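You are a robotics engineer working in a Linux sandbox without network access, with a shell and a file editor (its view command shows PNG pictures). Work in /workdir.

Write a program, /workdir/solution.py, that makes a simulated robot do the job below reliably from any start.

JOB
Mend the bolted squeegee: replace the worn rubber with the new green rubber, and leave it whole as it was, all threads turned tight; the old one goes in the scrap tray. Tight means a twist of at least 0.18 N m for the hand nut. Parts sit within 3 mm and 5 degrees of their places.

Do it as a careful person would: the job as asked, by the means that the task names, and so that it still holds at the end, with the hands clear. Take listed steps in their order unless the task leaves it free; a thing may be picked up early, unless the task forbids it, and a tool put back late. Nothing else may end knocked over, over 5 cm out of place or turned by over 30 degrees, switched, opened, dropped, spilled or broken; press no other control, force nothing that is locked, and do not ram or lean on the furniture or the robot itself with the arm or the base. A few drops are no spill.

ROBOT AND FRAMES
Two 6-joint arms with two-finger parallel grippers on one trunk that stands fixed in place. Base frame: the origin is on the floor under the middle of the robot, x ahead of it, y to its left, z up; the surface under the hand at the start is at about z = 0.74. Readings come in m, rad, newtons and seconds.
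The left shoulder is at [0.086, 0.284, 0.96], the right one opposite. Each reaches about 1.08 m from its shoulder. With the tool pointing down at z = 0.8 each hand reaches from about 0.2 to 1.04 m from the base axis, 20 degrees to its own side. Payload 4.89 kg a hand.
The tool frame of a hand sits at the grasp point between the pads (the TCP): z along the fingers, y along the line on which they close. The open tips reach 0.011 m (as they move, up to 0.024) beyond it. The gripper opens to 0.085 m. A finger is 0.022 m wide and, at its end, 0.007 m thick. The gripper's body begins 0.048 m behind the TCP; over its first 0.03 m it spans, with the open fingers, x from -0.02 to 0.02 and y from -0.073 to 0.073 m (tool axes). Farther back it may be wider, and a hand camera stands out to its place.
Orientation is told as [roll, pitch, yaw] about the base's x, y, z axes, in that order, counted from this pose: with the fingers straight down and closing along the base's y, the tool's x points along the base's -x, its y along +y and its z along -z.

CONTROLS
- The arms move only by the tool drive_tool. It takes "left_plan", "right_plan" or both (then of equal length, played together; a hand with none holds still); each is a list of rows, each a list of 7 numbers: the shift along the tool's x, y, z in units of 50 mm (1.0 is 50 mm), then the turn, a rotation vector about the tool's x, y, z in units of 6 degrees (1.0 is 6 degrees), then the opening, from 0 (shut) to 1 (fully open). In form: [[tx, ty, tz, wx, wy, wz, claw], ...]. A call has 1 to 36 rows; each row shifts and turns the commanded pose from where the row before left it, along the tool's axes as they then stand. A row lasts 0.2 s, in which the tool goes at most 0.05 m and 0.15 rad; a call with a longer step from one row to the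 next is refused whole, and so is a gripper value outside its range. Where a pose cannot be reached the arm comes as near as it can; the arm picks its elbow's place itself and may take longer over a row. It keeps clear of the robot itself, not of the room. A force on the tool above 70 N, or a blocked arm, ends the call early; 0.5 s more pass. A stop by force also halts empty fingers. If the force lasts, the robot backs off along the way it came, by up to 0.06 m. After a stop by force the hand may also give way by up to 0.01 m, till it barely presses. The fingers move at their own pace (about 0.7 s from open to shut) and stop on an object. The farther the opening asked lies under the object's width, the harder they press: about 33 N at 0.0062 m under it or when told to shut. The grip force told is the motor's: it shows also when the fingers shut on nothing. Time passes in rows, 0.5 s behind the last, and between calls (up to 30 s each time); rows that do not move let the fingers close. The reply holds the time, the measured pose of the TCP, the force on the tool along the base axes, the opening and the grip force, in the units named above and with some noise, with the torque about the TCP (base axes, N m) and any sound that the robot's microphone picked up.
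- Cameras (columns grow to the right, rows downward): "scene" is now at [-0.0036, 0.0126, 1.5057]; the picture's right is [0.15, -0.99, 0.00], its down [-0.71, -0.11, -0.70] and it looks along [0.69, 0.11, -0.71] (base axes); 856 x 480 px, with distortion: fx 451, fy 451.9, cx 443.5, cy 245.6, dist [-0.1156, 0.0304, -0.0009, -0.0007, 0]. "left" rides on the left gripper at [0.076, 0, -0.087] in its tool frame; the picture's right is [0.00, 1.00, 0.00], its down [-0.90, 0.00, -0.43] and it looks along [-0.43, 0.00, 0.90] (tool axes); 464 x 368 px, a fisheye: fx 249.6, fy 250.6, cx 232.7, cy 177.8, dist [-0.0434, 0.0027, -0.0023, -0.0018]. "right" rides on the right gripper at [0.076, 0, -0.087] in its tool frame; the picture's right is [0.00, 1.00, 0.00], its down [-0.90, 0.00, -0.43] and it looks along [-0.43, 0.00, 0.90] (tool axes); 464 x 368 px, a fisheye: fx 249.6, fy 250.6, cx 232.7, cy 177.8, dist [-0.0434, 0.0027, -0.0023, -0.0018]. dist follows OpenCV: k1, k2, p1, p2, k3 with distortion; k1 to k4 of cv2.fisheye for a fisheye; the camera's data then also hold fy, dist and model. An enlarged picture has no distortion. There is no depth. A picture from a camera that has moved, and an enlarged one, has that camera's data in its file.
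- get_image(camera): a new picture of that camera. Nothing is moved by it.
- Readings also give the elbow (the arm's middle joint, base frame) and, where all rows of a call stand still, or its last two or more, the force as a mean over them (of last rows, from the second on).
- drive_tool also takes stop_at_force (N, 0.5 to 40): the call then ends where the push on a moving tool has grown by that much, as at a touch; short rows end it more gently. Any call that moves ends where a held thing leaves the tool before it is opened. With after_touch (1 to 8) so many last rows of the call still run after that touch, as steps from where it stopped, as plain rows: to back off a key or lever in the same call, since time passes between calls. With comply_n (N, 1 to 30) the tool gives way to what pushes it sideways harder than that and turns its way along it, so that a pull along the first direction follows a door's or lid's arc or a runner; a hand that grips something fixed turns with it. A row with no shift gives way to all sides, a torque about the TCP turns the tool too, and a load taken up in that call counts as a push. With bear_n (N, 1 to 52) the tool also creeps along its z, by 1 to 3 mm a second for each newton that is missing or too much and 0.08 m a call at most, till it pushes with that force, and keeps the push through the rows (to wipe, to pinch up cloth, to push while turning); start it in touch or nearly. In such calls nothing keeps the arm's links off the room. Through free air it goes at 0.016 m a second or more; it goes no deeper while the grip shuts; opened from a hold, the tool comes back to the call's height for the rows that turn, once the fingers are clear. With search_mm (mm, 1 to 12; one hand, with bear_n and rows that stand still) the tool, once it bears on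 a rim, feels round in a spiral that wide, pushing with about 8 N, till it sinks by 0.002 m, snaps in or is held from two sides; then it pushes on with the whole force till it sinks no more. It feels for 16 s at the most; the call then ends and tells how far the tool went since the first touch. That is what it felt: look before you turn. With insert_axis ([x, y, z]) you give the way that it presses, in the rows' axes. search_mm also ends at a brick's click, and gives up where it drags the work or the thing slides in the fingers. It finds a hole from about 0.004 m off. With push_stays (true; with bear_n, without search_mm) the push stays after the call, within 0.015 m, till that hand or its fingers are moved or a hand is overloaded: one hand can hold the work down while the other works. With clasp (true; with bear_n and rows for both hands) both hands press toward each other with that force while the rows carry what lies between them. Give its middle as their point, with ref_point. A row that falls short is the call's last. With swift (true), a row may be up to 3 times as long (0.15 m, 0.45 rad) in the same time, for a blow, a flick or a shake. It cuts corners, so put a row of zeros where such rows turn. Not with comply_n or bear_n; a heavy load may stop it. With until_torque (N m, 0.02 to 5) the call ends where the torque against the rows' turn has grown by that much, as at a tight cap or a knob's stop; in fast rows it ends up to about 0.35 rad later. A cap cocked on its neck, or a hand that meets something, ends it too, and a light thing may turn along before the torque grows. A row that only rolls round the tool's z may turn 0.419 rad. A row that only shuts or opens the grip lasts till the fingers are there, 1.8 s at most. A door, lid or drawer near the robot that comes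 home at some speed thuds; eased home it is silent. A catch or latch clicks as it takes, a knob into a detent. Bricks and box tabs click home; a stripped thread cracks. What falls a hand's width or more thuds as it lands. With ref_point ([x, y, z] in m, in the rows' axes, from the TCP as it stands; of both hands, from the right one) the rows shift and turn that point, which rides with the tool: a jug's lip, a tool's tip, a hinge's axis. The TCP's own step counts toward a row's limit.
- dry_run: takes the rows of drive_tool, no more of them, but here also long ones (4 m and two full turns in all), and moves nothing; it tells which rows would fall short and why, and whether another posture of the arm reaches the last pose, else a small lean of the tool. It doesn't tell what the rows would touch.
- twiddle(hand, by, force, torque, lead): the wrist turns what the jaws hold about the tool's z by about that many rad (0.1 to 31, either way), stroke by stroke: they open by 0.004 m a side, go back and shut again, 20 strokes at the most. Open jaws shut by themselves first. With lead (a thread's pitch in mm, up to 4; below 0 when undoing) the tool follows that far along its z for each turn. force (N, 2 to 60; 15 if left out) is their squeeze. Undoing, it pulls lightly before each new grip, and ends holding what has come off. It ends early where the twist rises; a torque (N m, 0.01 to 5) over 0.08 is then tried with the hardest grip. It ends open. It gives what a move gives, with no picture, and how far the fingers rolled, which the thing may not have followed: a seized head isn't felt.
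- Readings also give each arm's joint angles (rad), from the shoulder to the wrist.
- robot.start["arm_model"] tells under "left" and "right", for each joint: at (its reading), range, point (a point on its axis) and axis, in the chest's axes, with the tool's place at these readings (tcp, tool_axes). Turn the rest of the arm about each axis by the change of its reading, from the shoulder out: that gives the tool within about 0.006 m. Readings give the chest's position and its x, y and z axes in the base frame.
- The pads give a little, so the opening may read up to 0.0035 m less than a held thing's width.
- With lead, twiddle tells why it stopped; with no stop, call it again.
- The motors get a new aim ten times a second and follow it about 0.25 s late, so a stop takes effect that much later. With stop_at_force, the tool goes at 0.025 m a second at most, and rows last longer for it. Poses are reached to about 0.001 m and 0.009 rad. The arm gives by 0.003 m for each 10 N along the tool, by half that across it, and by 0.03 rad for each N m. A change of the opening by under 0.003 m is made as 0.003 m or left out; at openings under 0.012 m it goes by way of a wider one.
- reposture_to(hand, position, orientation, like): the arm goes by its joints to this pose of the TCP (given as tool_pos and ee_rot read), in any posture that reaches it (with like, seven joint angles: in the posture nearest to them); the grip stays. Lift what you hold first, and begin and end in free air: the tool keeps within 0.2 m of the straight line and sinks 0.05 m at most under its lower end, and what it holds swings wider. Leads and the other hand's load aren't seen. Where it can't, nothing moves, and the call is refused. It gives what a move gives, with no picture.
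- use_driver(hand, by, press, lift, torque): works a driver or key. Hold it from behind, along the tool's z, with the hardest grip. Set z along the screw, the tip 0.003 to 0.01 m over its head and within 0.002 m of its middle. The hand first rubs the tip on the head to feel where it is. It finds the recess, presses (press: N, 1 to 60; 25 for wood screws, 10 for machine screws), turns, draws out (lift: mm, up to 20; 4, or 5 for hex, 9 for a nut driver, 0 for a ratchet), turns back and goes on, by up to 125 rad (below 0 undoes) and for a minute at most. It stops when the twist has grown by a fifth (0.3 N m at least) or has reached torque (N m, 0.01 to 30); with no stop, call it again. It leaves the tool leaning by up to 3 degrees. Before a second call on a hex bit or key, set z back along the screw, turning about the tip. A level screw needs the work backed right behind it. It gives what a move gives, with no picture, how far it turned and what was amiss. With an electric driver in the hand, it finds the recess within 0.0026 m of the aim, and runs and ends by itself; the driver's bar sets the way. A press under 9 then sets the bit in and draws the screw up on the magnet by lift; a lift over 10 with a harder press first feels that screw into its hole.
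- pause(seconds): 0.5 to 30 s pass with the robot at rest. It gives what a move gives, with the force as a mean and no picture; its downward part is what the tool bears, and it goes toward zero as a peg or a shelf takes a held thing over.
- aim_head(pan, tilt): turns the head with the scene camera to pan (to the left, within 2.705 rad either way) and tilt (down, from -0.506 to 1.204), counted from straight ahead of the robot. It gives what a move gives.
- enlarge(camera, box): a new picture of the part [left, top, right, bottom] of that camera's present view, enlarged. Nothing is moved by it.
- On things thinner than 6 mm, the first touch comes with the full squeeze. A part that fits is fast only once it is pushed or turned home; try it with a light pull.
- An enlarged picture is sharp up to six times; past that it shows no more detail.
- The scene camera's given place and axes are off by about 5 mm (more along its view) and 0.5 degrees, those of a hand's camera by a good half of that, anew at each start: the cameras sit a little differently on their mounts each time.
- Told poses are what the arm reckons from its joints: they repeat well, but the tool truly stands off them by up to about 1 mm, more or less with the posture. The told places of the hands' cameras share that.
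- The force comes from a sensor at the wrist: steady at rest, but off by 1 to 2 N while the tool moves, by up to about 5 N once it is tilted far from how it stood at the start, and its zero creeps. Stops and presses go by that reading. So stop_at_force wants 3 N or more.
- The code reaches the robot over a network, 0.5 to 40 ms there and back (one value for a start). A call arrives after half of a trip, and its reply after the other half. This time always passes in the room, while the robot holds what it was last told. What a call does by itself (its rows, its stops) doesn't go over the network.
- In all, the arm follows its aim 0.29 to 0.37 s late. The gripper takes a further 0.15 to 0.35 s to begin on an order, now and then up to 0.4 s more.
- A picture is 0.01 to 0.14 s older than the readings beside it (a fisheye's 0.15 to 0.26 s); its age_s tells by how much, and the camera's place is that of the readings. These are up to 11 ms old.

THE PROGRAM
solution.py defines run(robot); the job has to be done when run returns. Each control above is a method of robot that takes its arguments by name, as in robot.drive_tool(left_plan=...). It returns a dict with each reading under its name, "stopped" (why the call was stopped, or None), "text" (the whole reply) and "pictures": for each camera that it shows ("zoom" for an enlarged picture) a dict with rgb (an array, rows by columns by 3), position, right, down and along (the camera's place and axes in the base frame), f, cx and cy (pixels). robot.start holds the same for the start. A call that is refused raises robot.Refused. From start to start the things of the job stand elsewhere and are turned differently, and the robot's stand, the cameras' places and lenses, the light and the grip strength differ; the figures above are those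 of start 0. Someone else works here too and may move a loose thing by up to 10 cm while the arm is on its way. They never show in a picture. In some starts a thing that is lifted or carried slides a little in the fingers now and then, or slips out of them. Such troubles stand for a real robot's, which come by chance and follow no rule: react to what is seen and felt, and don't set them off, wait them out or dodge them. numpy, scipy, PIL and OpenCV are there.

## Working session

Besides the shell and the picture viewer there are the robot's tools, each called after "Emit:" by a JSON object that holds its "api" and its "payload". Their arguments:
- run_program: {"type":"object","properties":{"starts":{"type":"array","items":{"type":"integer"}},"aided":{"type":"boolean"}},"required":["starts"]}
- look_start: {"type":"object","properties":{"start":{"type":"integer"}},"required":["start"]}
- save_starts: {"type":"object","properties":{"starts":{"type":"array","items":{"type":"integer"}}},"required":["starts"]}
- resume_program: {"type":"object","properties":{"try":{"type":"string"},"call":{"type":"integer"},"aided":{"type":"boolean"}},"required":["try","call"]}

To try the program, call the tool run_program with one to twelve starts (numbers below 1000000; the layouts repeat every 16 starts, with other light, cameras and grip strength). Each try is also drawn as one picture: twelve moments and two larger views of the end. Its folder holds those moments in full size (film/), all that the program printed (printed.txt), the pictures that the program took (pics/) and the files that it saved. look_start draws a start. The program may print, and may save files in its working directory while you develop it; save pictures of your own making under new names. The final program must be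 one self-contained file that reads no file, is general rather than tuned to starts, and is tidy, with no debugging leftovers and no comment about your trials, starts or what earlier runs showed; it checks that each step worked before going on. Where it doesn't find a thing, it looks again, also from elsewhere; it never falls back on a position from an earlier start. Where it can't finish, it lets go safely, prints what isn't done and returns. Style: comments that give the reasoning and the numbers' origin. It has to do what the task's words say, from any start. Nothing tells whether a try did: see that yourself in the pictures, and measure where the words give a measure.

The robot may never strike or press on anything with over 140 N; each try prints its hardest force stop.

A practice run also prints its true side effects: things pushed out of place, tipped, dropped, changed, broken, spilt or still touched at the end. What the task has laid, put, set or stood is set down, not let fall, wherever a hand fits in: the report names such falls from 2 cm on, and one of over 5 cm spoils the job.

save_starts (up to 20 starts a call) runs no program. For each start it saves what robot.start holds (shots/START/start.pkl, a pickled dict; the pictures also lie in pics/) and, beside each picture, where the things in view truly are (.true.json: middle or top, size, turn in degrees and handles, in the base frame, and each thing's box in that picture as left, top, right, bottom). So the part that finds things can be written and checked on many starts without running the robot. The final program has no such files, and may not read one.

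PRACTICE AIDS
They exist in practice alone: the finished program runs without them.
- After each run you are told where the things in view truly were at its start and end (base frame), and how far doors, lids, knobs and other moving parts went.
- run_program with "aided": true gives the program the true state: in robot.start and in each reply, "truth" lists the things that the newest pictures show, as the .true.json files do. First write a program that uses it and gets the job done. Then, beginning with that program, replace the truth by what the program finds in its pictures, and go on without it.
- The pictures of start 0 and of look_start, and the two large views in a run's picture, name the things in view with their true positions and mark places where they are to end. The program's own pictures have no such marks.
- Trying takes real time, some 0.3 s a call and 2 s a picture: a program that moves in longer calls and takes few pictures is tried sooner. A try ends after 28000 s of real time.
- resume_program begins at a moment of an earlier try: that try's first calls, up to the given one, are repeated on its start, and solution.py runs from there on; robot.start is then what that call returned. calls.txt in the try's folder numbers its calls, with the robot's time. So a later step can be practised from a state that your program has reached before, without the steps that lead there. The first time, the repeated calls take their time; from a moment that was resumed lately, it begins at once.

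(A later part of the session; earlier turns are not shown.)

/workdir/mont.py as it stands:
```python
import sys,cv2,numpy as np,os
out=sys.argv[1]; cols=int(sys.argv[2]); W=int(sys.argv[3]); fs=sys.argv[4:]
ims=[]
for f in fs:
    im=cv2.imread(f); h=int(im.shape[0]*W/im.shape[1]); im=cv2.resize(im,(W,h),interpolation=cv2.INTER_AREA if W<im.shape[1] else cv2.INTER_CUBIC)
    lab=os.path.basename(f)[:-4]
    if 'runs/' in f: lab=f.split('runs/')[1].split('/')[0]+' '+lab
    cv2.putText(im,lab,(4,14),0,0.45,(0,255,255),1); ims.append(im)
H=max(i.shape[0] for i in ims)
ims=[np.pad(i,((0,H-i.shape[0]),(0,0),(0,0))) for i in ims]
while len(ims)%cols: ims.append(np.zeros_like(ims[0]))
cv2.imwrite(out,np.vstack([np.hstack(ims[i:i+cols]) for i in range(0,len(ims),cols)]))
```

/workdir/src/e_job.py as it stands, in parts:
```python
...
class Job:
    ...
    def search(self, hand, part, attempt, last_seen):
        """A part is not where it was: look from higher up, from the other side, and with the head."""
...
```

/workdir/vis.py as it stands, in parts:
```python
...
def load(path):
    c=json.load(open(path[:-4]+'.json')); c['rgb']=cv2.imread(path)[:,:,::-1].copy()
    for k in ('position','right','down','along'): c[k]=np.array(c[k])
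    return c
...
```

Emit:
{"api": "run_program", "payload": {"starts": [32,33,34,35,36,37,38,39,40,41,42,43]}}

```text
start 32: the program ran to its end; ended at 1118 s after 558 calls; force stops 0; side effects: none; picture: runs/021_start32/film.png
truly, at the start (base frame, m): squeegee handle middle [0.73, 0.096, 0.758], turned -135.0 degrees; green rubber middle [0.863, 0.429, 0.765], turned -108.0 degrees; clamp bar middle [0.71, 0.116, 0.76], turned -135.0 degrees; hand nut middle [0.762, 0.169, 0.773], turned -135.0 degrees; hand nut middle [0.71, 0.116, 0.773], turned -135.0 degrees; hand nut middle [0.657, 0.063, 0.773], turned -135.0 degrees; worn rubber middle [0.702, 0.124, 0.751], turned -135.0 degrees; scrap tray top [0.841, -0.184, 0.744], turned -84.0 degrees; spares board middle [0.863, 0.429, 0.75], turned -108.0 degrees; scrap tray middle [0.841, -0.184, 0.755], turned -84.0 degrees
truly, at the end (base frame, m): squeegee handle middle [0.736, 0.095, 0.758], turned -128.0 degrees; green rubber middle [0.705, 0.119, 0.751], turned -127.0 degrees; clamp bar middle [0.713, 0.113, 0.76], turned -128.0 degrees; hand nut middle [0.759, 0.172, 0.773], turned 49.0 degrees; hand nut middle [0.713, 0.113, 0.773], turned 48.0 degrees; hand nut middle [0.667, 0.053, 0.773], turned 50.0 degrees; worn rubber middle [0.841, -0.186, 0.748], turned -84.0 degrees; scrap tray top [0.841, -0.184, 0.744], turned -84.0 degrees; folded teal t-shirt middle [0.655, -0.579, 0.792], turned -90.0 degrees; folded teal t-shirt middle [0.662, -0.573, 0.771], turned -89.0 degrees; folded teal t-shirt middle [0.654, -0.581, 0.75], turned -91.0 degrees; spares board middle [0.864, 0.429, 0.75], turned -108.0 degrees
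The squeegee is mended.

start 33: the program ran to its end; ended at 1115 s after 580 calls; force stops 0; side effects: none; picture: runs/021_start33/film.png
truly, at the start (base frame, m): squeegee handle middle [0.904, 0.218, 0.758], turned -98.0 degrees; green rubber middle [0.911, 0.569, 0.765], turned -123.0 degrees; clamp bar middle [0.876, 0.222, 0.76], turned -98.0 degrees; hand nut middle [0.886, 0.297, 0.773], turned -98.0 degrees; hand nut middle [0.876, 0.222, 0.773], turned -98.0 degrees; hand nut middle [0.866, 0.148, 0.773], turned -98.0 degrees; worn rubber middle [0.865, 0.224, 0.751], turned -98.0 degrees; scrap tray top [0.97, -0.127, 0.744], turned -90.0 degrees; spares board middle [0.911, 0.569, 0.75], turned -123.0 degrees
truly, at the end (base frame, m): squeegee handle middle [0.92, 0.224, 0.758], turned -98.0 degrees; green rubber middle [0.881, 0.23, 0.751], turned -98.0 degrees; clamp bar middle [0.892, 0.227, 0.76], turned -98.0 degrees; hand nut middle [0.902, 0.302, 0.773], turned 84.0 degrees; hand nut middle [0.892, 0.228, 0.773], turned 78.0 degrees; hand nut middle [0.881, 0.154, 0.773], turned -107.0 degrees; worn rubber middle [0.975, -0.129, 0.748], turned -90.0 degrees; scrap tray top [0.97, -0.127, 0.744], turned -90.0 degrees; folded teal t-shirt middle [0.755, -0.529, 0.792], turned -90.0 degrees; folded teal t-shirt middle [0.762, -0.523, 0.771], turned -89.0 degrees; folded teal t-shirt middle [0.754, -0.531, 0.75], turned -91.0 degrees
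Once more: the green rubber slipped out of the fingers.
The squeegee is mended.

start 34: the program ran to its end; ended at 1142 s after 590 calls; force stops 0; side effects: none; picture: runs/021_start34/film.png
truly, at the start (base frame, m): squeegee handle middle [0.828, 0.097, 0.758], turned -140.0 degrees; green rubber middle [0.984, 0.443, 0.765], turned -102.0 degrees; clamp bar middle [0.809, 0.119, 0.76], turned -140.0 degrees; hand nut middle [0.867, 0.167, 0.773], turned -140.0 degrees; hand nut middle [0.809, 0.119, 0.773], turned -140.0 degrees; hand nut middle [0.752, 0.071, 0.773], turned -140.0 degrees; worn rubber middle [0.802, 0.127, 0.751], turned -140.0 degrees; scrap tray top [0.913, -0.209, 0.744], turned -93.0 degrees
truly, at the end (base frame, m): squeegee handle middle [0.829, 0.091, 0.758], turned -136.0 degrees; green rubber middle [0.801, 0.119, 0.751], turned -136.0 degrees; clamp bar middle [0.809, 0.111, 0.76], turned -136.0 degrees; hand nut middle [0.863, 0.164, 0.773], turned 48.0 degrees; hand nut middle [0.809, 0.111, 0.773], turned 40.0 degrees; hand nut middle [0.755, 0.059, 0.773], turned 35.0 degrees; worn rubber middle [0.912, -0.212, 0.748], turned -93.0 degrees; scrap tray top [0.913, -0.209, 0.744], turned -93.0 degrees; folded teal t-shirt middle [0.755, -0.629, 0.792], turned -90.0 degrees; folded teal t-shirt middle [0.762, -0.623, 0.771], turned -89.0 degrees; folded teal t-shirt middle [0.754, -0.631, 0.75], turned -91.0 degrees
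Once more: the worn rubber slipped out of the fingers.
The squeegee is mended.

start 35: the program ran to its end; ended at 1185 s after 584 calls; force stops 0; side effects: none; picture: runs/021_start35/film.png
truly, at the start (base frame, m): squeegee handle middle [0.915, 0.25, 0.758], turned -73.0 degrees; green rubber middle [0.872, 0.538, 0.765], turned -72.0 degrees; clamp bar middle [0.887, 0.242, 0.76], turned -73.0 degrees; hand nut middle [0.865, 0.313, 0.773], turned -73.0 degrees; hand nut middle [0.887, 0.242, 0.773], turned -73.0 degrees; hand nut middle [0.909, 0.17, 0.773], turned -73.0 degrees; worn rubber middle [0.877, 0.238, 0.751], turned -73.0 degrees; scrap tray top [0.886, -0.069, 0.744], turned -101.0 degrees; scrap tray middle [0.886, -0.069, 0.755], turned -101.0 degrees; spares board middle [0.872, 0.538, 0.75], turned -72.0 degrees
truly, at the end (base frame, m): squeegee handle middle [0.924, 0.251, 0.758], turned -70.0 degrees; green rubber middle [0.887, 0.239, 0.751], turned -70.0 degrees; clamp bar middle [0.896, 0.242, 0.76], turned -70.0 degrees; hand nut middle [0.871, 0.312, 0.773], turned -66.0 degrees; hand nut middle [0.897, 0.242, 0.773], turned -75.0 degrees; hand nut middle [0.923, 0.171, 0.773], turned -69.0 degrees; worn rubber middle [0.886, -0.073, 0.748], turned -101.0 degrees; scrap tray top [0.886, -0.069, 0.744], turned -101.0 degrees; folded teal t-shirt middle [0.705, -0.529, 0.792], turned -90.0 degrees; folded teal t-shirt middle [0.712, -0.523, 0.771], turned -89.0 degrees; folded teal t-shirt middle [0.704, -0.531, 0.75], turned -91.0 degrees; spares board middle [0.872, 0.538, 0.75], turned -72.0 degrees
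The squeegee is mended.

start 36: the program ran to its end; ended at 1150 s after 594 calls; force stops 0; side effects: none; picture: runs/021_start36/film.png
truly, at the start (base frame, m): squeegee handle middle [0.775, 0.12, 0.758], turned -123.0 degrees; green rubber middle [0.847, 0.402, 0.765], turned -108.0 degrees; clamp bar middle [0.751, 0.136, 0.76], turned -123.0 degrees; hand nut middle [0.793, 0.198, 0.773], turned -123.0 degrees; hand nut middle [0.751, 0.136, 0.773], turned -123.0 degrees; hand nut middle [0.71, 0.073, 0.773], turned -123.0 degrees; worn rubber middle [0.742, 0.142, 0.751], turned -123.0 degrees; scrap tray top [0.825, -0.242, 0.744], turned -96.0 degrees; scrap tray middle [0.825, -0.242, 0.755], turned -96.0 degrees
truly, at the end (base frame, m): squeegee handle middle [0.783, 0.12, 0.758], turned -123.0 degrees; green rubber middle [0.75, 0.142, 0.751], turned -123.0 degrees; clamp bar middle [0.758, 0.137, 0.76], turned -123.0 degrees; hand nut middle [0.8, 0.199, 0.773], turned 69.0 degrees; hand nut middle [0.759, 0.136, 0.773], turned 69.0 degrees; hand nut middle [0.718, 0.073, 0.773], turned 68.0 degrees; worn rubber middle [0.825, -0.244, 0.748], turned -96.0 degrees; scrap tray top [0.825, -0.242, 0.744], turned -96.0 degrees; folded teal t-shirt middle [0.655, -0.629, 0.792], turned -90.0 degrees; folded teal t-shirt middle [0.662, -0.623, 0.771], turned -89.0 degrees; folded teal t-shirt middle [0.654, -0.631, 0.75], turned -91.0 degrees; spares board middle [0.847, 0.402, 0.75], turned -108.0 degrees
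The squeegee is mended.

start 37: the program ran to its end; ended at 1123 s after 575 calls; force stops 0; side effects: none; picture: runs/021_start37/film.png
truly, at the start (base frame, m): squeegee handle middle [0.697, 0.201, 0.758], turned -136.0 degrees; green rubber middle [0.834, 0.498, 0.765], turned -76.0 degrees; clamp bar middle [0.677, 0.222, 0.76], turned -136.0 degrees; hand nut middle [0.731, 0.274, 0.773], turned -136.0 degrees; hand nut middle [0.677, 0.222, 0.773], turned -136.0 degrees; hand nut middle [0.623, 0.17, 0.773], turned -136.0 degrees; worn rubber middle [0.669, 0.23, 0.751], turned -136.0 degrees; scrap tray top [0.835, -0.116, 0.744], turned -88.0 degrees; spares board middle [0.834, 0.498, 0.75], turned -76.0 degrees; scrap tray middle [0.835, -0.116, 0.755], turned -88.0 degrees
truly, at the end (base frame, m): squeegee handle middle [0.698, 0.204, 0.758], turned -134.0 degrees; green rubber middle [0.669, 0.231, 0.751], turned -134.0 degrees; clamp bar middle [0.677, 0.224, 0.76], turned -134.0 degrees; hand nut middle [0.729, 0.277, 0.773], turned 58.0 degrees; hand nut middle [0.677, 0.223, 0.773], turned 48.0 degrees; hand nut middle [0.625, 0.169, 0.773], turned 47.0 degrees; worn rubber middle [0.835, -0.119, 0.748], turned -88.0 degrees; scrap tray top [0.835, -0.116, 0.744], turned -88.0 degrees; folded teal t-shirt middle [0.655, -0.529, 0.792], turned -90.0 degrees; folded teal t-shirt middle [0.662, -0.523, 0.771], turned -89.0 degrees; folded teal t-shirt middle [0.654, -0.531, 0.75], turned -91.0 degrees; spares board middle [0.834, 0.498, 0.75], turned -76.0 degrees
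The squeegee is mended.

start 38: the program ran to its end; ended at 1129 s after 569 calls; force stops 0; side effects: none; picture: runs/021_start38/film.png
truly, at the start (base frame, m): squeegee handle middle [0.762, 0.251, 0.758], turned -109.0 degrees; green rubber middle [0.871, 0.565, 0.765], turned -78.0 degrees; clamp bar middle [0.735, 0.26, 0.76], turned -109.0 degrees; hand nut middle [0.759, 0.331, 0.773], turned -109.0 degrees; hand nut middle [0.735, 0.26, 0.773], turned -109.0 degrees; hand nut middle [0.711, 0.189, 0.773], turned -109.0 degrees; worn rubber middle [0.724, 0.263, 0.751], turned -109.0 degrees; scrap tray top [0.88, -0.066, 0.744], turned -71.0 degrees; scrap tray middle [0.88, -0.066, 0.755], turned -71.0 degrees; folded teal t-shirt middle [0.705, -0.479, 0.792], turned -90.0 degrees; folded teal t-shirt middle [0.712, -0.473, 0.771], turned -89.0 degrees; folded teal t-shirt middle [0.704, -0.481, 0.75], turned -91.0 degrees
truly, at the end (base frame, m): squeegee handle middle [0.764, 0.25, 0.758], turned -107.0 degrees; green rubber middle [0.726, 0.261, 0.751], turned -107.0 degrees; clamp bar middle [0.736, 0.258, 0.76], turned -107.0 degrees; hand nut middle [0.759, 0.33, 0.773], turned 72.0 degrees; hand nut middle [0.736, 0.259, 0.773], turned 70.0 degrees; hand nut middle [0.714, 0.187, 0.773], turned 71.0 degrees; worn rubber middle [0.881, -0.069, 0.748], turned -71.0 degrees; scrap tray top [0.88, -0.067, 0.744], turned -71.0 degrees; folded teal t-shirt middle [0.705, -0.479, 0.792], turned -90.0 degrees; folded teal t-shirt middle [0.712, -0.473, 0.771], turned -89.0 degrees; folded teal t-shirt middle [0.704, -0.481, 0.75], turned -91.0 degrees; spares board middle [0.871, 0.565, 0.75], turned -78.0 degrees
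The squeegee is mended.

start 39: the program ran to its end; ended at 1123 s after 550 calls; force stops 0; side effects: none; picture: runs/021_start39/film.png
truly, at the start (base frame, m): squeegee handle middle [0.837, 0.044, 0.758], turned -109.0 degrees; green rubber middle [0.908, 0.365, 0.765], turned -87.0 degrees; clamp bar middle [0.81, 0.053, 0.76], turned -109.0 degrees; hand nut middle [0.834, 0.124, 0.773], turned -109.0 degrees; hand nut middle [0.81, 0.053, 0.773], turned -109.0 degrees; hand nut middle [0.786, -0.018, 0.773], turned -109.0 degrees; worn rubber middle [0.8, 0.057, 0.751], turned -109.0 degrees; scrap tray top [0.982, -0.309, 0.744], turned -83.0 degrees; spares board middle [0.908, 0.365, 0.75], turned -87.0 degrees
truly, at the end (base frame, m): squeegee handle middle [0.845, 0.049, 0.758], turned -106.0 degrees; green rubber middle [0.807, 0.06, 0.751], turned -106.0 degrees; clamp bar middle [0.817, 0.056, 0.76], turned -106.0 degrees; hand nut middle [0.838, 0.129, 0.773], turned 87.0 degrees; hand nut middle [0.817, 0.057, 0.773], turned -103.0 degrees; hand nut middle [0.797, -0.015, 0.773], turned -81.0 degrees; worn rubber middle [0.983, -0.313, 0.748], turned -83.0 degrees; scrap tray top [0.982, -0.309, 0.744], turned -83.0 degrees; folded teal t-shirt middle [0.755, -0.679, 0.792], turned -90.0 degrees; folded teal t-shirt middle [0.762, -0.673, 0.771], turned -89.0 degrees; folded teal t-shirt middle [0.754, -0.681, 0.75], turned -91.0 degrees
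The squeegee is mended.

start 40: the program ran to its end; ended at 1322 s after 725 calls; force stops 0; side effects: none; picture: runs/021_start40/film.png
truly, at the start (base frame, m): squeegee handle middle [0.901, 0.208, 0.758], turned -64.0 degrees; green rubber middle [0.983, 0.509, 0.765], turned -106.0 degrees; clamp bar middle [0.876, 0.195, 0.76], turned -64.0 degrees; hand nut middle [0.842, 0.263, 0.773], turned -64.0 degrees; hand nut middle [0.876, 0.195, 0.773], turned -64.0 degrees; hand nut middle [0.909, 0.128, 0.773], turned -64.0 degrees; worn rubber middle [0.866, 0.191, 0.751], turned -64.0 degrees; scrap tray top [0.995, -0.092, 0.744], turned -105.0 degrees; scrap tray middle [0.995, -0.092, 0.755], turned -105.0 degrees; folded teal t-shirt middle [0.805, -0.529, 0.792], turned -90.0 degrees; folded teal t-shirt middle [0.812, -0.523, 0.771], turned -89.0 degrees
truly, at the end (base frame, m): squeegee handle middle [0.905, 0.217, 0.758], turned -62.0 degrees; green rubber middle [0.87, 0.199, 0.751], turned -62.0 degrees; clamp bar middle [0.879, 0.203, 0.76], turned -62.0 degrees; hand nut middle [0.844, 0.27, 0.773], turned -57.0 degrees; hand nut middle [0.88, 0.204, 0.773], turned -54.0 degrees; hand nut middle [0.915, 0.138, 0.773], turned -55.0 degrees; worn rubber middle [1.005, -0.098, 0.748], turned -105.0 degrees; scrap tray top [0.995, -0.092, 0.744], turned -105.0 degrees; folded teal t-shirt middle [0.805, -0.529, 0.792], turned -90.0 degrees; folded teal t-shirt middle [0.812, -0.523, 0.771], turned -89.0 degrees; folded teal t-shirt middle [0.804, -0.531, 0.75], turned -91.0 degrees
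Once more: the green rubber slipped out of the fingers.
The squeegee is mended.

start 41: the program ran to its end; ended at 1149 s after 563 calls; force stops 0; side effects: none; picture: runs/021_start41/film.png
truly, at the start (base frame, m): squeegee handle middle [0.733, 0.15, 0.758], turned -97.0 degrees; green rubber middle [0.94, 0.481, 0.765], turned -100.0 degrees; clamp bar middle [0.705, 0.154, 0.76], turned -97.0 degrees; hand nut middle [0.714, 0.228, 0.773], turned -97.0 degrees; hand nut middle [0.705, 0.154, 0.773], turned -97.0 degrees; hand nut middle [0.695, 0.079, 0.773], turned -97.0 degrees; worn rubber middle [0.694, 0.155, 0.751], turned -97.0 degrees; scrap tray top [0.939, -0.134, 0.744], turned -101.0 degrees
truly, at the end (base frame, m): squeegee handle middle [0.741, 0.156, 0.758], turned -95.0 degrees; green rubber middle [0.702, 0.16, 0.751], turned -95.0 degrees; clamp bar middle [0.713, 0.159, 0.76], turned -96.0 degrees; hand nut middle [0.72, 0.233, 0.773], turned 66.0 degrees; hand nut middle [0.713, 0.159, 0.773], turned -81.0 degrees; hand nut middle [0.706, 0.084, 0.773], turned -89.0 degrees; worn rubber middle [0.94, -0.139, 0.748], turned -102.0 degrees; scrap tray top [0.939, -0.134, 0.744], turned -101.0 degrees; folded teal t-shirt middle [0.705, -0.579, 0.792], turned -90.0 degrees; folded teal t-shirt middle [0.712, -0.573, 0.771], turned -89.0 degrees; folded teal t-shirt middle [0.704, -0.581, 0.75], turned -91.0 degrees
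The squeegee is mended.

start 42: the program ran to its end; ended at 529 s after 277 calls; force stops 0; side effects: none; picture: runs/021_start42/film.png
truly, at the start (base frame, m): squeegee handle middle [0.783, 0.102, 0.758], turned -86.0 degrees; green rubber middle [0.952, 0.454, 0.765], turned -115.0 degrees; clamp bar middle [0.754, 0.1, 0.76], turned -86.0 degrees; hand nut middle [0.749, 0.175, 0.773], turned -86.0 degrees; hand nut middle [0.754, 0.1, 0.773], turned -86.0 degrees; hand nut middle [0.76, 0.025, 0.773], turned -86.0 degrees; worn rubber middle [0.743, 0.099, 0.751], turned -86.0 degrees; scrap tray top [0.926, -0.225, 0.744], turned -99.0 degrees
truly, at the end (base frame, m): squeegee handle middle [0.778, 0.103, 0.758], turned -85.0 degrees; green rubber middle [0.952, 0.454, 0.765], turned -115.0 degrees; clamp bar middle [0.75, 0.1, 0.76], turned -85.0 degrees; hand nut middle [0.751, 0.271, 0.748], turned 81.0 degrees; hand nut middle [0.65, 0.101, 0.748], turned 79.0 degrees; hand nut middle [0.76, -0.079, 0.748], turned 77.0 degrees; worn rubber middle [0.74, 0.099, 0.751], turned -85.0 degrees; scrap tray top [0.926, -0.225, 0.744], turned -99.0 degrees; folded teal t-shirt middle [0.755, -0.629, 0.792], turned -90.0 degrees; folded teal t-shirt middle [0.762, -0.623, 0.771], turned -89.0 degrees; folded teal t-shirt middle [0.754, -0.631, 0.75], turned -91.0 degrees
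Once more: the clamp bar slipped out of the fingers.
Once more: the fingers met something beside the clamp bar.
Once more: the fingers met something beside the clamp bar.
Once more: the fingers met something beside the clamp bar.
Once more: the fingers met something beside the clamp bar.
Once more: the fingers met something beside the clamp bar.
Once more: the fingers met something beside the clamp bar.
Once more: the fingers met something beside the clamp bar.
Once more: the fingers met something beside the clamp bar.
Once more: the fingers met something beside the clamp bar.
Stopped: cannot get the clamp bar to its place.
Not done: take off the clamp bar; put the worn rubber in the scrap tray; put on the green rubber; put on the clamp bar; put on and tighten hand nut 1; put on and tighten hand nut 2; put on and tighten hand nut 3; take the hands away.

start 43: the program ran to its end; ended at 1124 s after 567 calls; force stops 0; side effects: none; picture: runs/021_start43/film.png
truly, at the start (base frame, m): squeegee handle middle [0.801, 0.08, 0.758], turned -108.0 degrees; green rubber middle [0.947, 0.401, 0.765], turned -73.0 degrees; clamp bar middle [0.774, 0.089, 0.76], turned -108.0 degrees; hand nut middle [0.797, 0.16, 0.773], turned -108.0 degrees; hand nut middle [0.774, 0.089, 0.773], turned -108.0 degrees; hand nut middle [0.75, 0.018, 0.773], turned -108.0 degrees; worn rubber middle [0.763, 0.092, 0.751], turned -108.0 degrees; scrap tray top [0.91, -0.24, 0.744], turned -73.0 degrees; scrap tray middle [0.91, -0.24, 0.755], turned -73.0 degrees
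truly, at the end (base frame, m): squeegee handle middle [0.811, 0.077, 0.758], turned -103.0 degrees; green rubber middle [0.772, 0.086, 0.751], turned -103.0 degrees; clamp bar middle [0.783, 0.083, 0.76], turned -103.0 degrees; hand nut middle [0.8, 0.156, 0.773], turned 81.0 degrees; hand nut middle [0.783, 0.083, 0.773], turned 58.0 degrees; hand nut middle [0.766, 0.01, 0.773], turned -95.0 degrees; worn rubber middle [0.911, -0.245, 0.748], turned -73.0 degrees; scrap tray top [0.91, -0.24, 0.744], turned -73.0 degrees; folded teal t-shirt middle [0.755, -0.679, 0.792], turned -90.0 degrees; folded teal t-shirt middle [0.762, -0.673, 0.771], turned -89.0 degrees; folded teal t-shirt middle [0.754, -0.681, 0.75], turned -91.0 degrees
The squeegee is mended.
```

```bash
cd /workdir && sed -n '/== take off the clamp/,$p' runs/021_start42/debug.txt | cut -c1-190 | head -16; echo; sed -n '/== put on the green/,/== put on the clamp/p' runs/021_start40/debug.txt | cut -c1-190 | grep -v "sunk [1-57-9] \|sunk 1[0-9]"; grep -h LOST runs/02[01]*/debug.txt | grep slipped | cut -c1-200
```

```text
== take off the clamp bar 360.9
  fit27 squeegee n1 share 0.98  [755.76  99.9  739.52] yaw -84.76 tilt 0.0
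LOST the clamp bar slipped out of the fingers 377.2 [0.76 0.1  0.79] stopped in row 7 (left hand): the held thing left the tool; the commanded pose is now the measured one
  fit28 clamp bar n2 share 0.00 NOEND [755.87 100.08 739.52] yaw -84.91 tilt 0.0
  fit29 clamp bar n2 share 1.00  [778.15 102.25 735.5 ] yaw -84.17 tilt 2.7
LOST the fingers met something beside the clamp bar 393.7 [0.78 0.1  0.8 ] stopped in row 3 (left hand): the force on the tool changed by as much as was asked; the commanded pose now lies on
  fit30 clamp bar n2 share 0.98  [777.56 102.44 735.73] yaw -84.47 tilt 2.1
LOST the fingers met something beside the clamp bar 408.8 [0.78 0.1  0.8 ] stopped in row 3 (left hand): the force on the tool changed by as much as was asked; the commanded pose now lies on
  fit31 clamp bar n2 share 1.00  [777.98 102.36 735.55] yaw -84.44 tilt 1.3
LOST the fingers met something beside the clamp bar 423.2 [0.78 0.1  0.8 ] stopped in row 3 (left hand): the force on the tool changed by as much as was asked; the commanded pose now lies on
  fit32 clamp bar n2 share 0.99  [778.26 102.61 735.27] yaw -84.58 tilt 0.8
LOST the fingers met something beside the clamp bar 437.7 [0.78 0.1  0.8 ] stopped in row 3 (left hand): the force on the tool changed by as much as was asked; the commanded pose now lies on
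  fit33 clamp bar n2 share 0.99  [778.28 102.58 735.56] yaw -84.40 tilt 0.8
LOST the fingers met something beside the clamp bar 452.8 [0.78 0.1  0.8 ] stopped in row 2 (left hand): the force on the tool changed by as much as was asked; the commanded pose now lies on
  fit34 clamp bar n2 share 0.97  [778.55 102.71 735.44] yaw -84.46 tilt 0.6
LOST the fingers met something beside the clamp bar 467.7 [0.78 0.1  0.8 ] stopped in row 3 (left hand): the force on the tool changed by as much as was asked; the commanded pose now lies on

== put on the green rubber 426.9
  fit41 green rubber n2 share 1.00  [982.5  508.95 760.7 ] yaw 73.31 tilt 0.1
  fit42 green rubber n2 share 1.00  [982.26 508.76 760.66] yaw -106.62 tilt 0.3
  fit43 green rubber n1 share 1.00 NOEND [983.11 508.44 787.36] yaw -106.65 tilt 3.4 held [-0.88  0.21 22.94] change [ 0.27  0.21 -0.15] [-0.18  0.03  0.37]
LOST the green rubber slipped out of the fingers 558.8 [0.88 0.24 0.81] stopped in row 15 (left hand): the held thing left the tool; the commanded pose is now the measured one
  fit44 green rubber n2 share 0.21  [887.93 267.78 721.51] yaw -75.96 tilt 36.1
  fit45 green rubber n2 share 0.99  [888.82 269.83 763.81] yaw -76.15 tilt 0.1
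  fit46 green rubber n2 share 1.00  [888.92 269.95 763.65] yaw -76.15 tilt 0.1
  fit47 green rubber n1 share 1.00 NOEND [888.29 269.56 785.84] yaw -76.10 tilt 0.1 held [-0.88  0.19 22.02] change [0.83 0.19 0.03] [ 0.02 -0.15 -0.24]
  fit48 squeegee n1 share 1.00  [875.75 198.01 740.02] yaw -63.27 tilt 0.0
  fit49 green rubber n1 share 1.00 NOEND [865.67 193.68 787.83] yaw -62.94 tilt 0.1 held [-0.57  0.18 21.9 ] change [-0.31 -0.01  0.11] [ 0.02 -0.08  0.01]
  sunk 0 0.4 [ 0.14 -0.45] -0.18 [0.1 0.4 0. ] True
  fit50 squeegee n1 share 0.94  [875.65 197.3  740.02] yaw -63.11 tilt 0.0
  fit51 green rubber n1 share 1.00 NOEND [865.72 192.16 786.79] yaw -62.93 tilt 0.2 held [-1.13  0.19 22.15] change [ 0.56  0.01 -0.25] [-0.04  0.02  0.04]
  sunk 6 0.5 [-1.55  0.86] -0.28 [-0.4  0.3  0.1] True
  seated 29.52790419962725 [ 0.6 -0.5 -0.2] True
  fit52 green rubber n2 share 0.99  [866.06 193.32 746.73] yaw -62.86 tilt 0.1
  fit53 squeegee n1 share 0.95  [875.52 197.74 740.02] yaw -63.14 tilt 0.0
  off seat 1.2271110441221575
== put on the clamp bar 674.0
LOST the worn rubber slipped out of the fingers 398.2 [ 0.66 -0.15  0.81] stopped in row 18 (left hand): the held thing left the tool; the commanded pose is now the measured one
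LOST the green rubber slipped out of the fingers 560.5 [0.77 0.2  0.81] stopped in row 16 (left hand): the held thing left the tool; the commanded pose is now the measured one
LOST the green rubber slipped out of the fingers 544.9 [0.9  0.49 0.81] stopped in row 5 (left hand): the held thing left the tool; the commanded pose is now the measured one
LOST the worn rubber slipped out of the fingers 470.3 [ 0.81 -0.25  0.81] stopped in row 8 (right hand): the held thing left the tool; the commanded pose is now the measured one
LOST the green rubber slipped out of the fingers 558.8 [0.88 0.24 0.81] stopped in row 15 (left hand): the held thing left the tool; the commanded pose is now the measured one
LOST the clamp bar slipped out of the fingers 377.2 [0.76 0.1  0.79] stopped in row 7 (left hand): the held thing left the tool; the commanded pose is now the measured one
```

```bash
cd /workdir && python - <<'EOF'
import glob,re,numpy as np
for f in sorted(glob.glob('runs/02[01]_*/debug.txt')):
    for l in open(f):
        if 'change' in l and 'held' in l and 'LOST' not in l:
            m=re.search(r'change \[(.*?)\] \[(.*?)\]',l); d=np.array(m[1].split(),float); r=np.array(m[2].split(),float)
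            nut='nut' in l
            if np.abs(d).max()>(1.5 if nut else 2.5) or np.abs(r[:2]).max()>1.5: print(f[5:16],l.strip()[:48],d,r)
EOF
sed -n '/== put on the green/,/== put on the clamp/p' runs/021_start40/debug.txt | grep sunk; grep -h "nut up" runs/021*/debug.txt | awk '{printf "%.0f/%s ", $4, substr($5,13,4)}'; python - <<'EOF'
import json,glob
for f in sorted(glob.glob('/workdir/shots/0/pics/*scene*.true.json'))[:1]:
    d=json.load(open(f)); 
    for t in (d if isinstance(d,list) else d.get('things',d)): print(str(t)[:260])
EOF
```

```text
020_start20 fit30 worn rubber n1 share 0.80 NOEND [739.5  13 [ 1.54 -0.84  2.52] [-0.08 -0.93 -0.5 ]
020_start20 fit35 worn rubber n1 share 0.88 NOEND [531.34 -7 [ 3.4  -0.71  6.54] [-0.02  1.03 -0.15]
020_start21 fit30 worn rubber n1 share 0.65 NOEND [664.25 22 [ 1.07 -0.53  2.51] [-0.03 -1.09 -1.05]
020_start22 fit30 worn rubber n1 share 0.69 NOEND [724.54 26 [ 3.51 -0.88  3.09] [-0.06 -1.06 -0.78]
020_start22 fit35 worn rubber n1 share 0.82 NOEND [579.52  5 [ 4.71 -0.86  6.57] [-0.01  0.86 -0.4 ]
020_start25 fit30 worn rubber n1 share 0.63 NOEND [693.06 15 [ 2.83 -1.03  2.77] [-0.01 -1.05 -0.03]
020_start29 fit38 worn rubber n1 share 0.81 NOEND [ 658.01 - [ 1.   -1.02  2.79] [ 0.   -1.65 -0.31]
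020_start30 fit35 worn rubber n1 share 0.94 NOEND [ 680.49 - [10.07 -0.86  6.04] [ 0.01  0.95 -0.05]
020_start31 fit36 worn rubber n1 share 0.87 NOEND [570.    2 [ 8.77 -0.9   6.32] [-0.01  0.66  0.33]
021_start40 fit93 hand nut 3 n1 share 0.91  [910.31 133.91 7 [ 2.12  0.03 -0.  ] [-0.   -0.    1.09]
  sunk 0 0.4 [ 0.14 -0.45] -0.18 [0.1 0.4 0. ] True
  sunk 1 0.3 [0.1  0.13] -0.3 [-0.6  0.3  0.9] True
  sunk 2 -0.5 [ 0.01 -0.05] -0.18 [ 0.3  0.1 -0.6] True
  sunk 3 1.7 [-0.13  0.13] 0.22 [ 0.   0.1 -1.2] True
  sunk 4 0.2 [ 0.23 -0.72] -0.18 [-0.3  0.1  0.8] True
  sunk 5 0.6 [1.22 0.57] -0.3 [-0.1  0.1 -1.3] True
  sunk 6 0.5 [-1.55  0.86] -0.28 [-0.4  0.3  0.1] True
  sunk 7 0.4 [ 0.72 -1.08] 0.18 [0.  0.2 0.1] True
  sunk 8 6.8 [0.06 0.71] 0.18 [-0.1  0.2 -0.9] False
0/0.83 0/0.83 0/0.83 0/0.83 0/0.83 0/0.76 0/0.8) 0/0.83 0/0.86 0/0.86 0/0.7) 0/0.93 0/0.76 0/0.76 0/0.8) -1/0.63 0/0.7) 0/0.7) 0/0.76 0/0.83 0/0.83 0/0.76 0/0.7) 0/0.83 0/1.0) 0/0.86 0/0.73 0/0.73 0/0.83 0/0.83 0/0.73 0/0.93 0/0.9) {'name': 'squeegee handle', 'centre': [0.73, 0.096, 0.758], 'size': [0.22, 0.091, 0.036], 'yaw': -135.0, 'tilt': 0, 'foot_top_z': [0.74, 0.776], 'box': [424, 206, 494, 282]}
{'name': 'green rubber', 'centre': [0.863, 0.429, 0.765], 'size': [0.22, 0.05, 0.008], 'yaw': -108.0, 'tilt': 0, 'foot_top_z': [0.761, 0.769], 'box': [291, 172, 371, 207]}
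{'name': 'clamp bar', 'centre': [0.71, 0.116, 0.76], 'size': [0.22, 0.024, 0.01], 'yaw': -135.0, 'tilt': 0, 'foot_top_z': [0.755, 0.765], 'box': [408, 214, 475, 276]}
{'name': 'hand nut', 'centre': [0.762, 0.169, 0.773], 'size': [0.026, 0.026, 0.016], 'yaw': -135.0, 'tilt': 0, 'foot_top_z': [0.765, 0.781], 'box': [416, 215, 427, 226]}
{'name': 'hand nut', 'centre': [0.71, 0.116, 0.773], 'size': [0.026, 0.026, 0.016], 'yaw': -135.0, 'tilt': 0, 'foot_top_z': [0.765, 0.781], 'box': [434, 233, 446, 245]}
{'name': 'hand nut', 'centre': [0.657, 0.063, 0.773], 'size': [0.026, 0.026, 0.016], 'yaw': -135.0, 'tilt': 0, 'foot_top_z': [0.765, 0.781], 'box': [455, 252, 467, 264]}
{'name': 'worn rubber', 'centre': [0.702, 0.124, 0.751], 'size': [0.22, 0.05, 0.008], 'yaw': -135.0, 'tilt': 0, 'foot_top_z': [0.747, 0.755], 'box': [400, 221, 475, 284]}
{'name': 'scrap tray', 'top': [0.841, -0.184, 0.744], 'size': [0.264, 0.104], 'yaw': -84.0}
{'name': 'scrap tray', 'centre': [0.841, -0.184, 0.755], 'size': [0.27, 0.11, 0.03], 'yaw': -84.0, 'tilt': 0, 'foot_top_z': [0.74, 0.77], 'box': [512, 198, 627, 240]}
{'name': 'folded teal t-shirt', 'centre': [0.655, -0.579, 0.792], 'size': [0.215, 0.244, 0.021], 'yaw': -90.0, 'tilt': 0, 'foot_top_z': [0.781, 0.802], 'box': [699, 244, 812, 336]}
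{'name': 'folded teal t-shirt', 'centre': [0.662, -0.573, 0.771], 'size': [0.215, 0.244, 0.021], 'yaw': -89.0, 'tilt': 0, 'foot_top_z': [0.759, 0.783], 'box': [692, 250, 801, 341]}
{'name': 'folded teal t-shirt', 'centre': [0.654, -0.581, 0.75], 'size': [0.215, 0.244, 0.021], 'yaw': -91.0, 'tilt': 0, 'foot_top_z': [0.738, 0.762], 'box': [692, 263, 800, 350]}
{'name': 'spares board', 'centre': [0.863, 0.429, 0.75], 'size': [0.25, 0.12, 0.021], 'yaw': -108.0, 'tilt': 0, 'foot_top_z': [0.74, 0.761], 'box': [280, 168, 383, 223]}
```

```bash
cd /workdir && python mont.py /tmp/m.jpg 1 1400 runs/021_start42/fit029.jpg runs/021_start40/fit046.jpg
```

```text
(no output)
```

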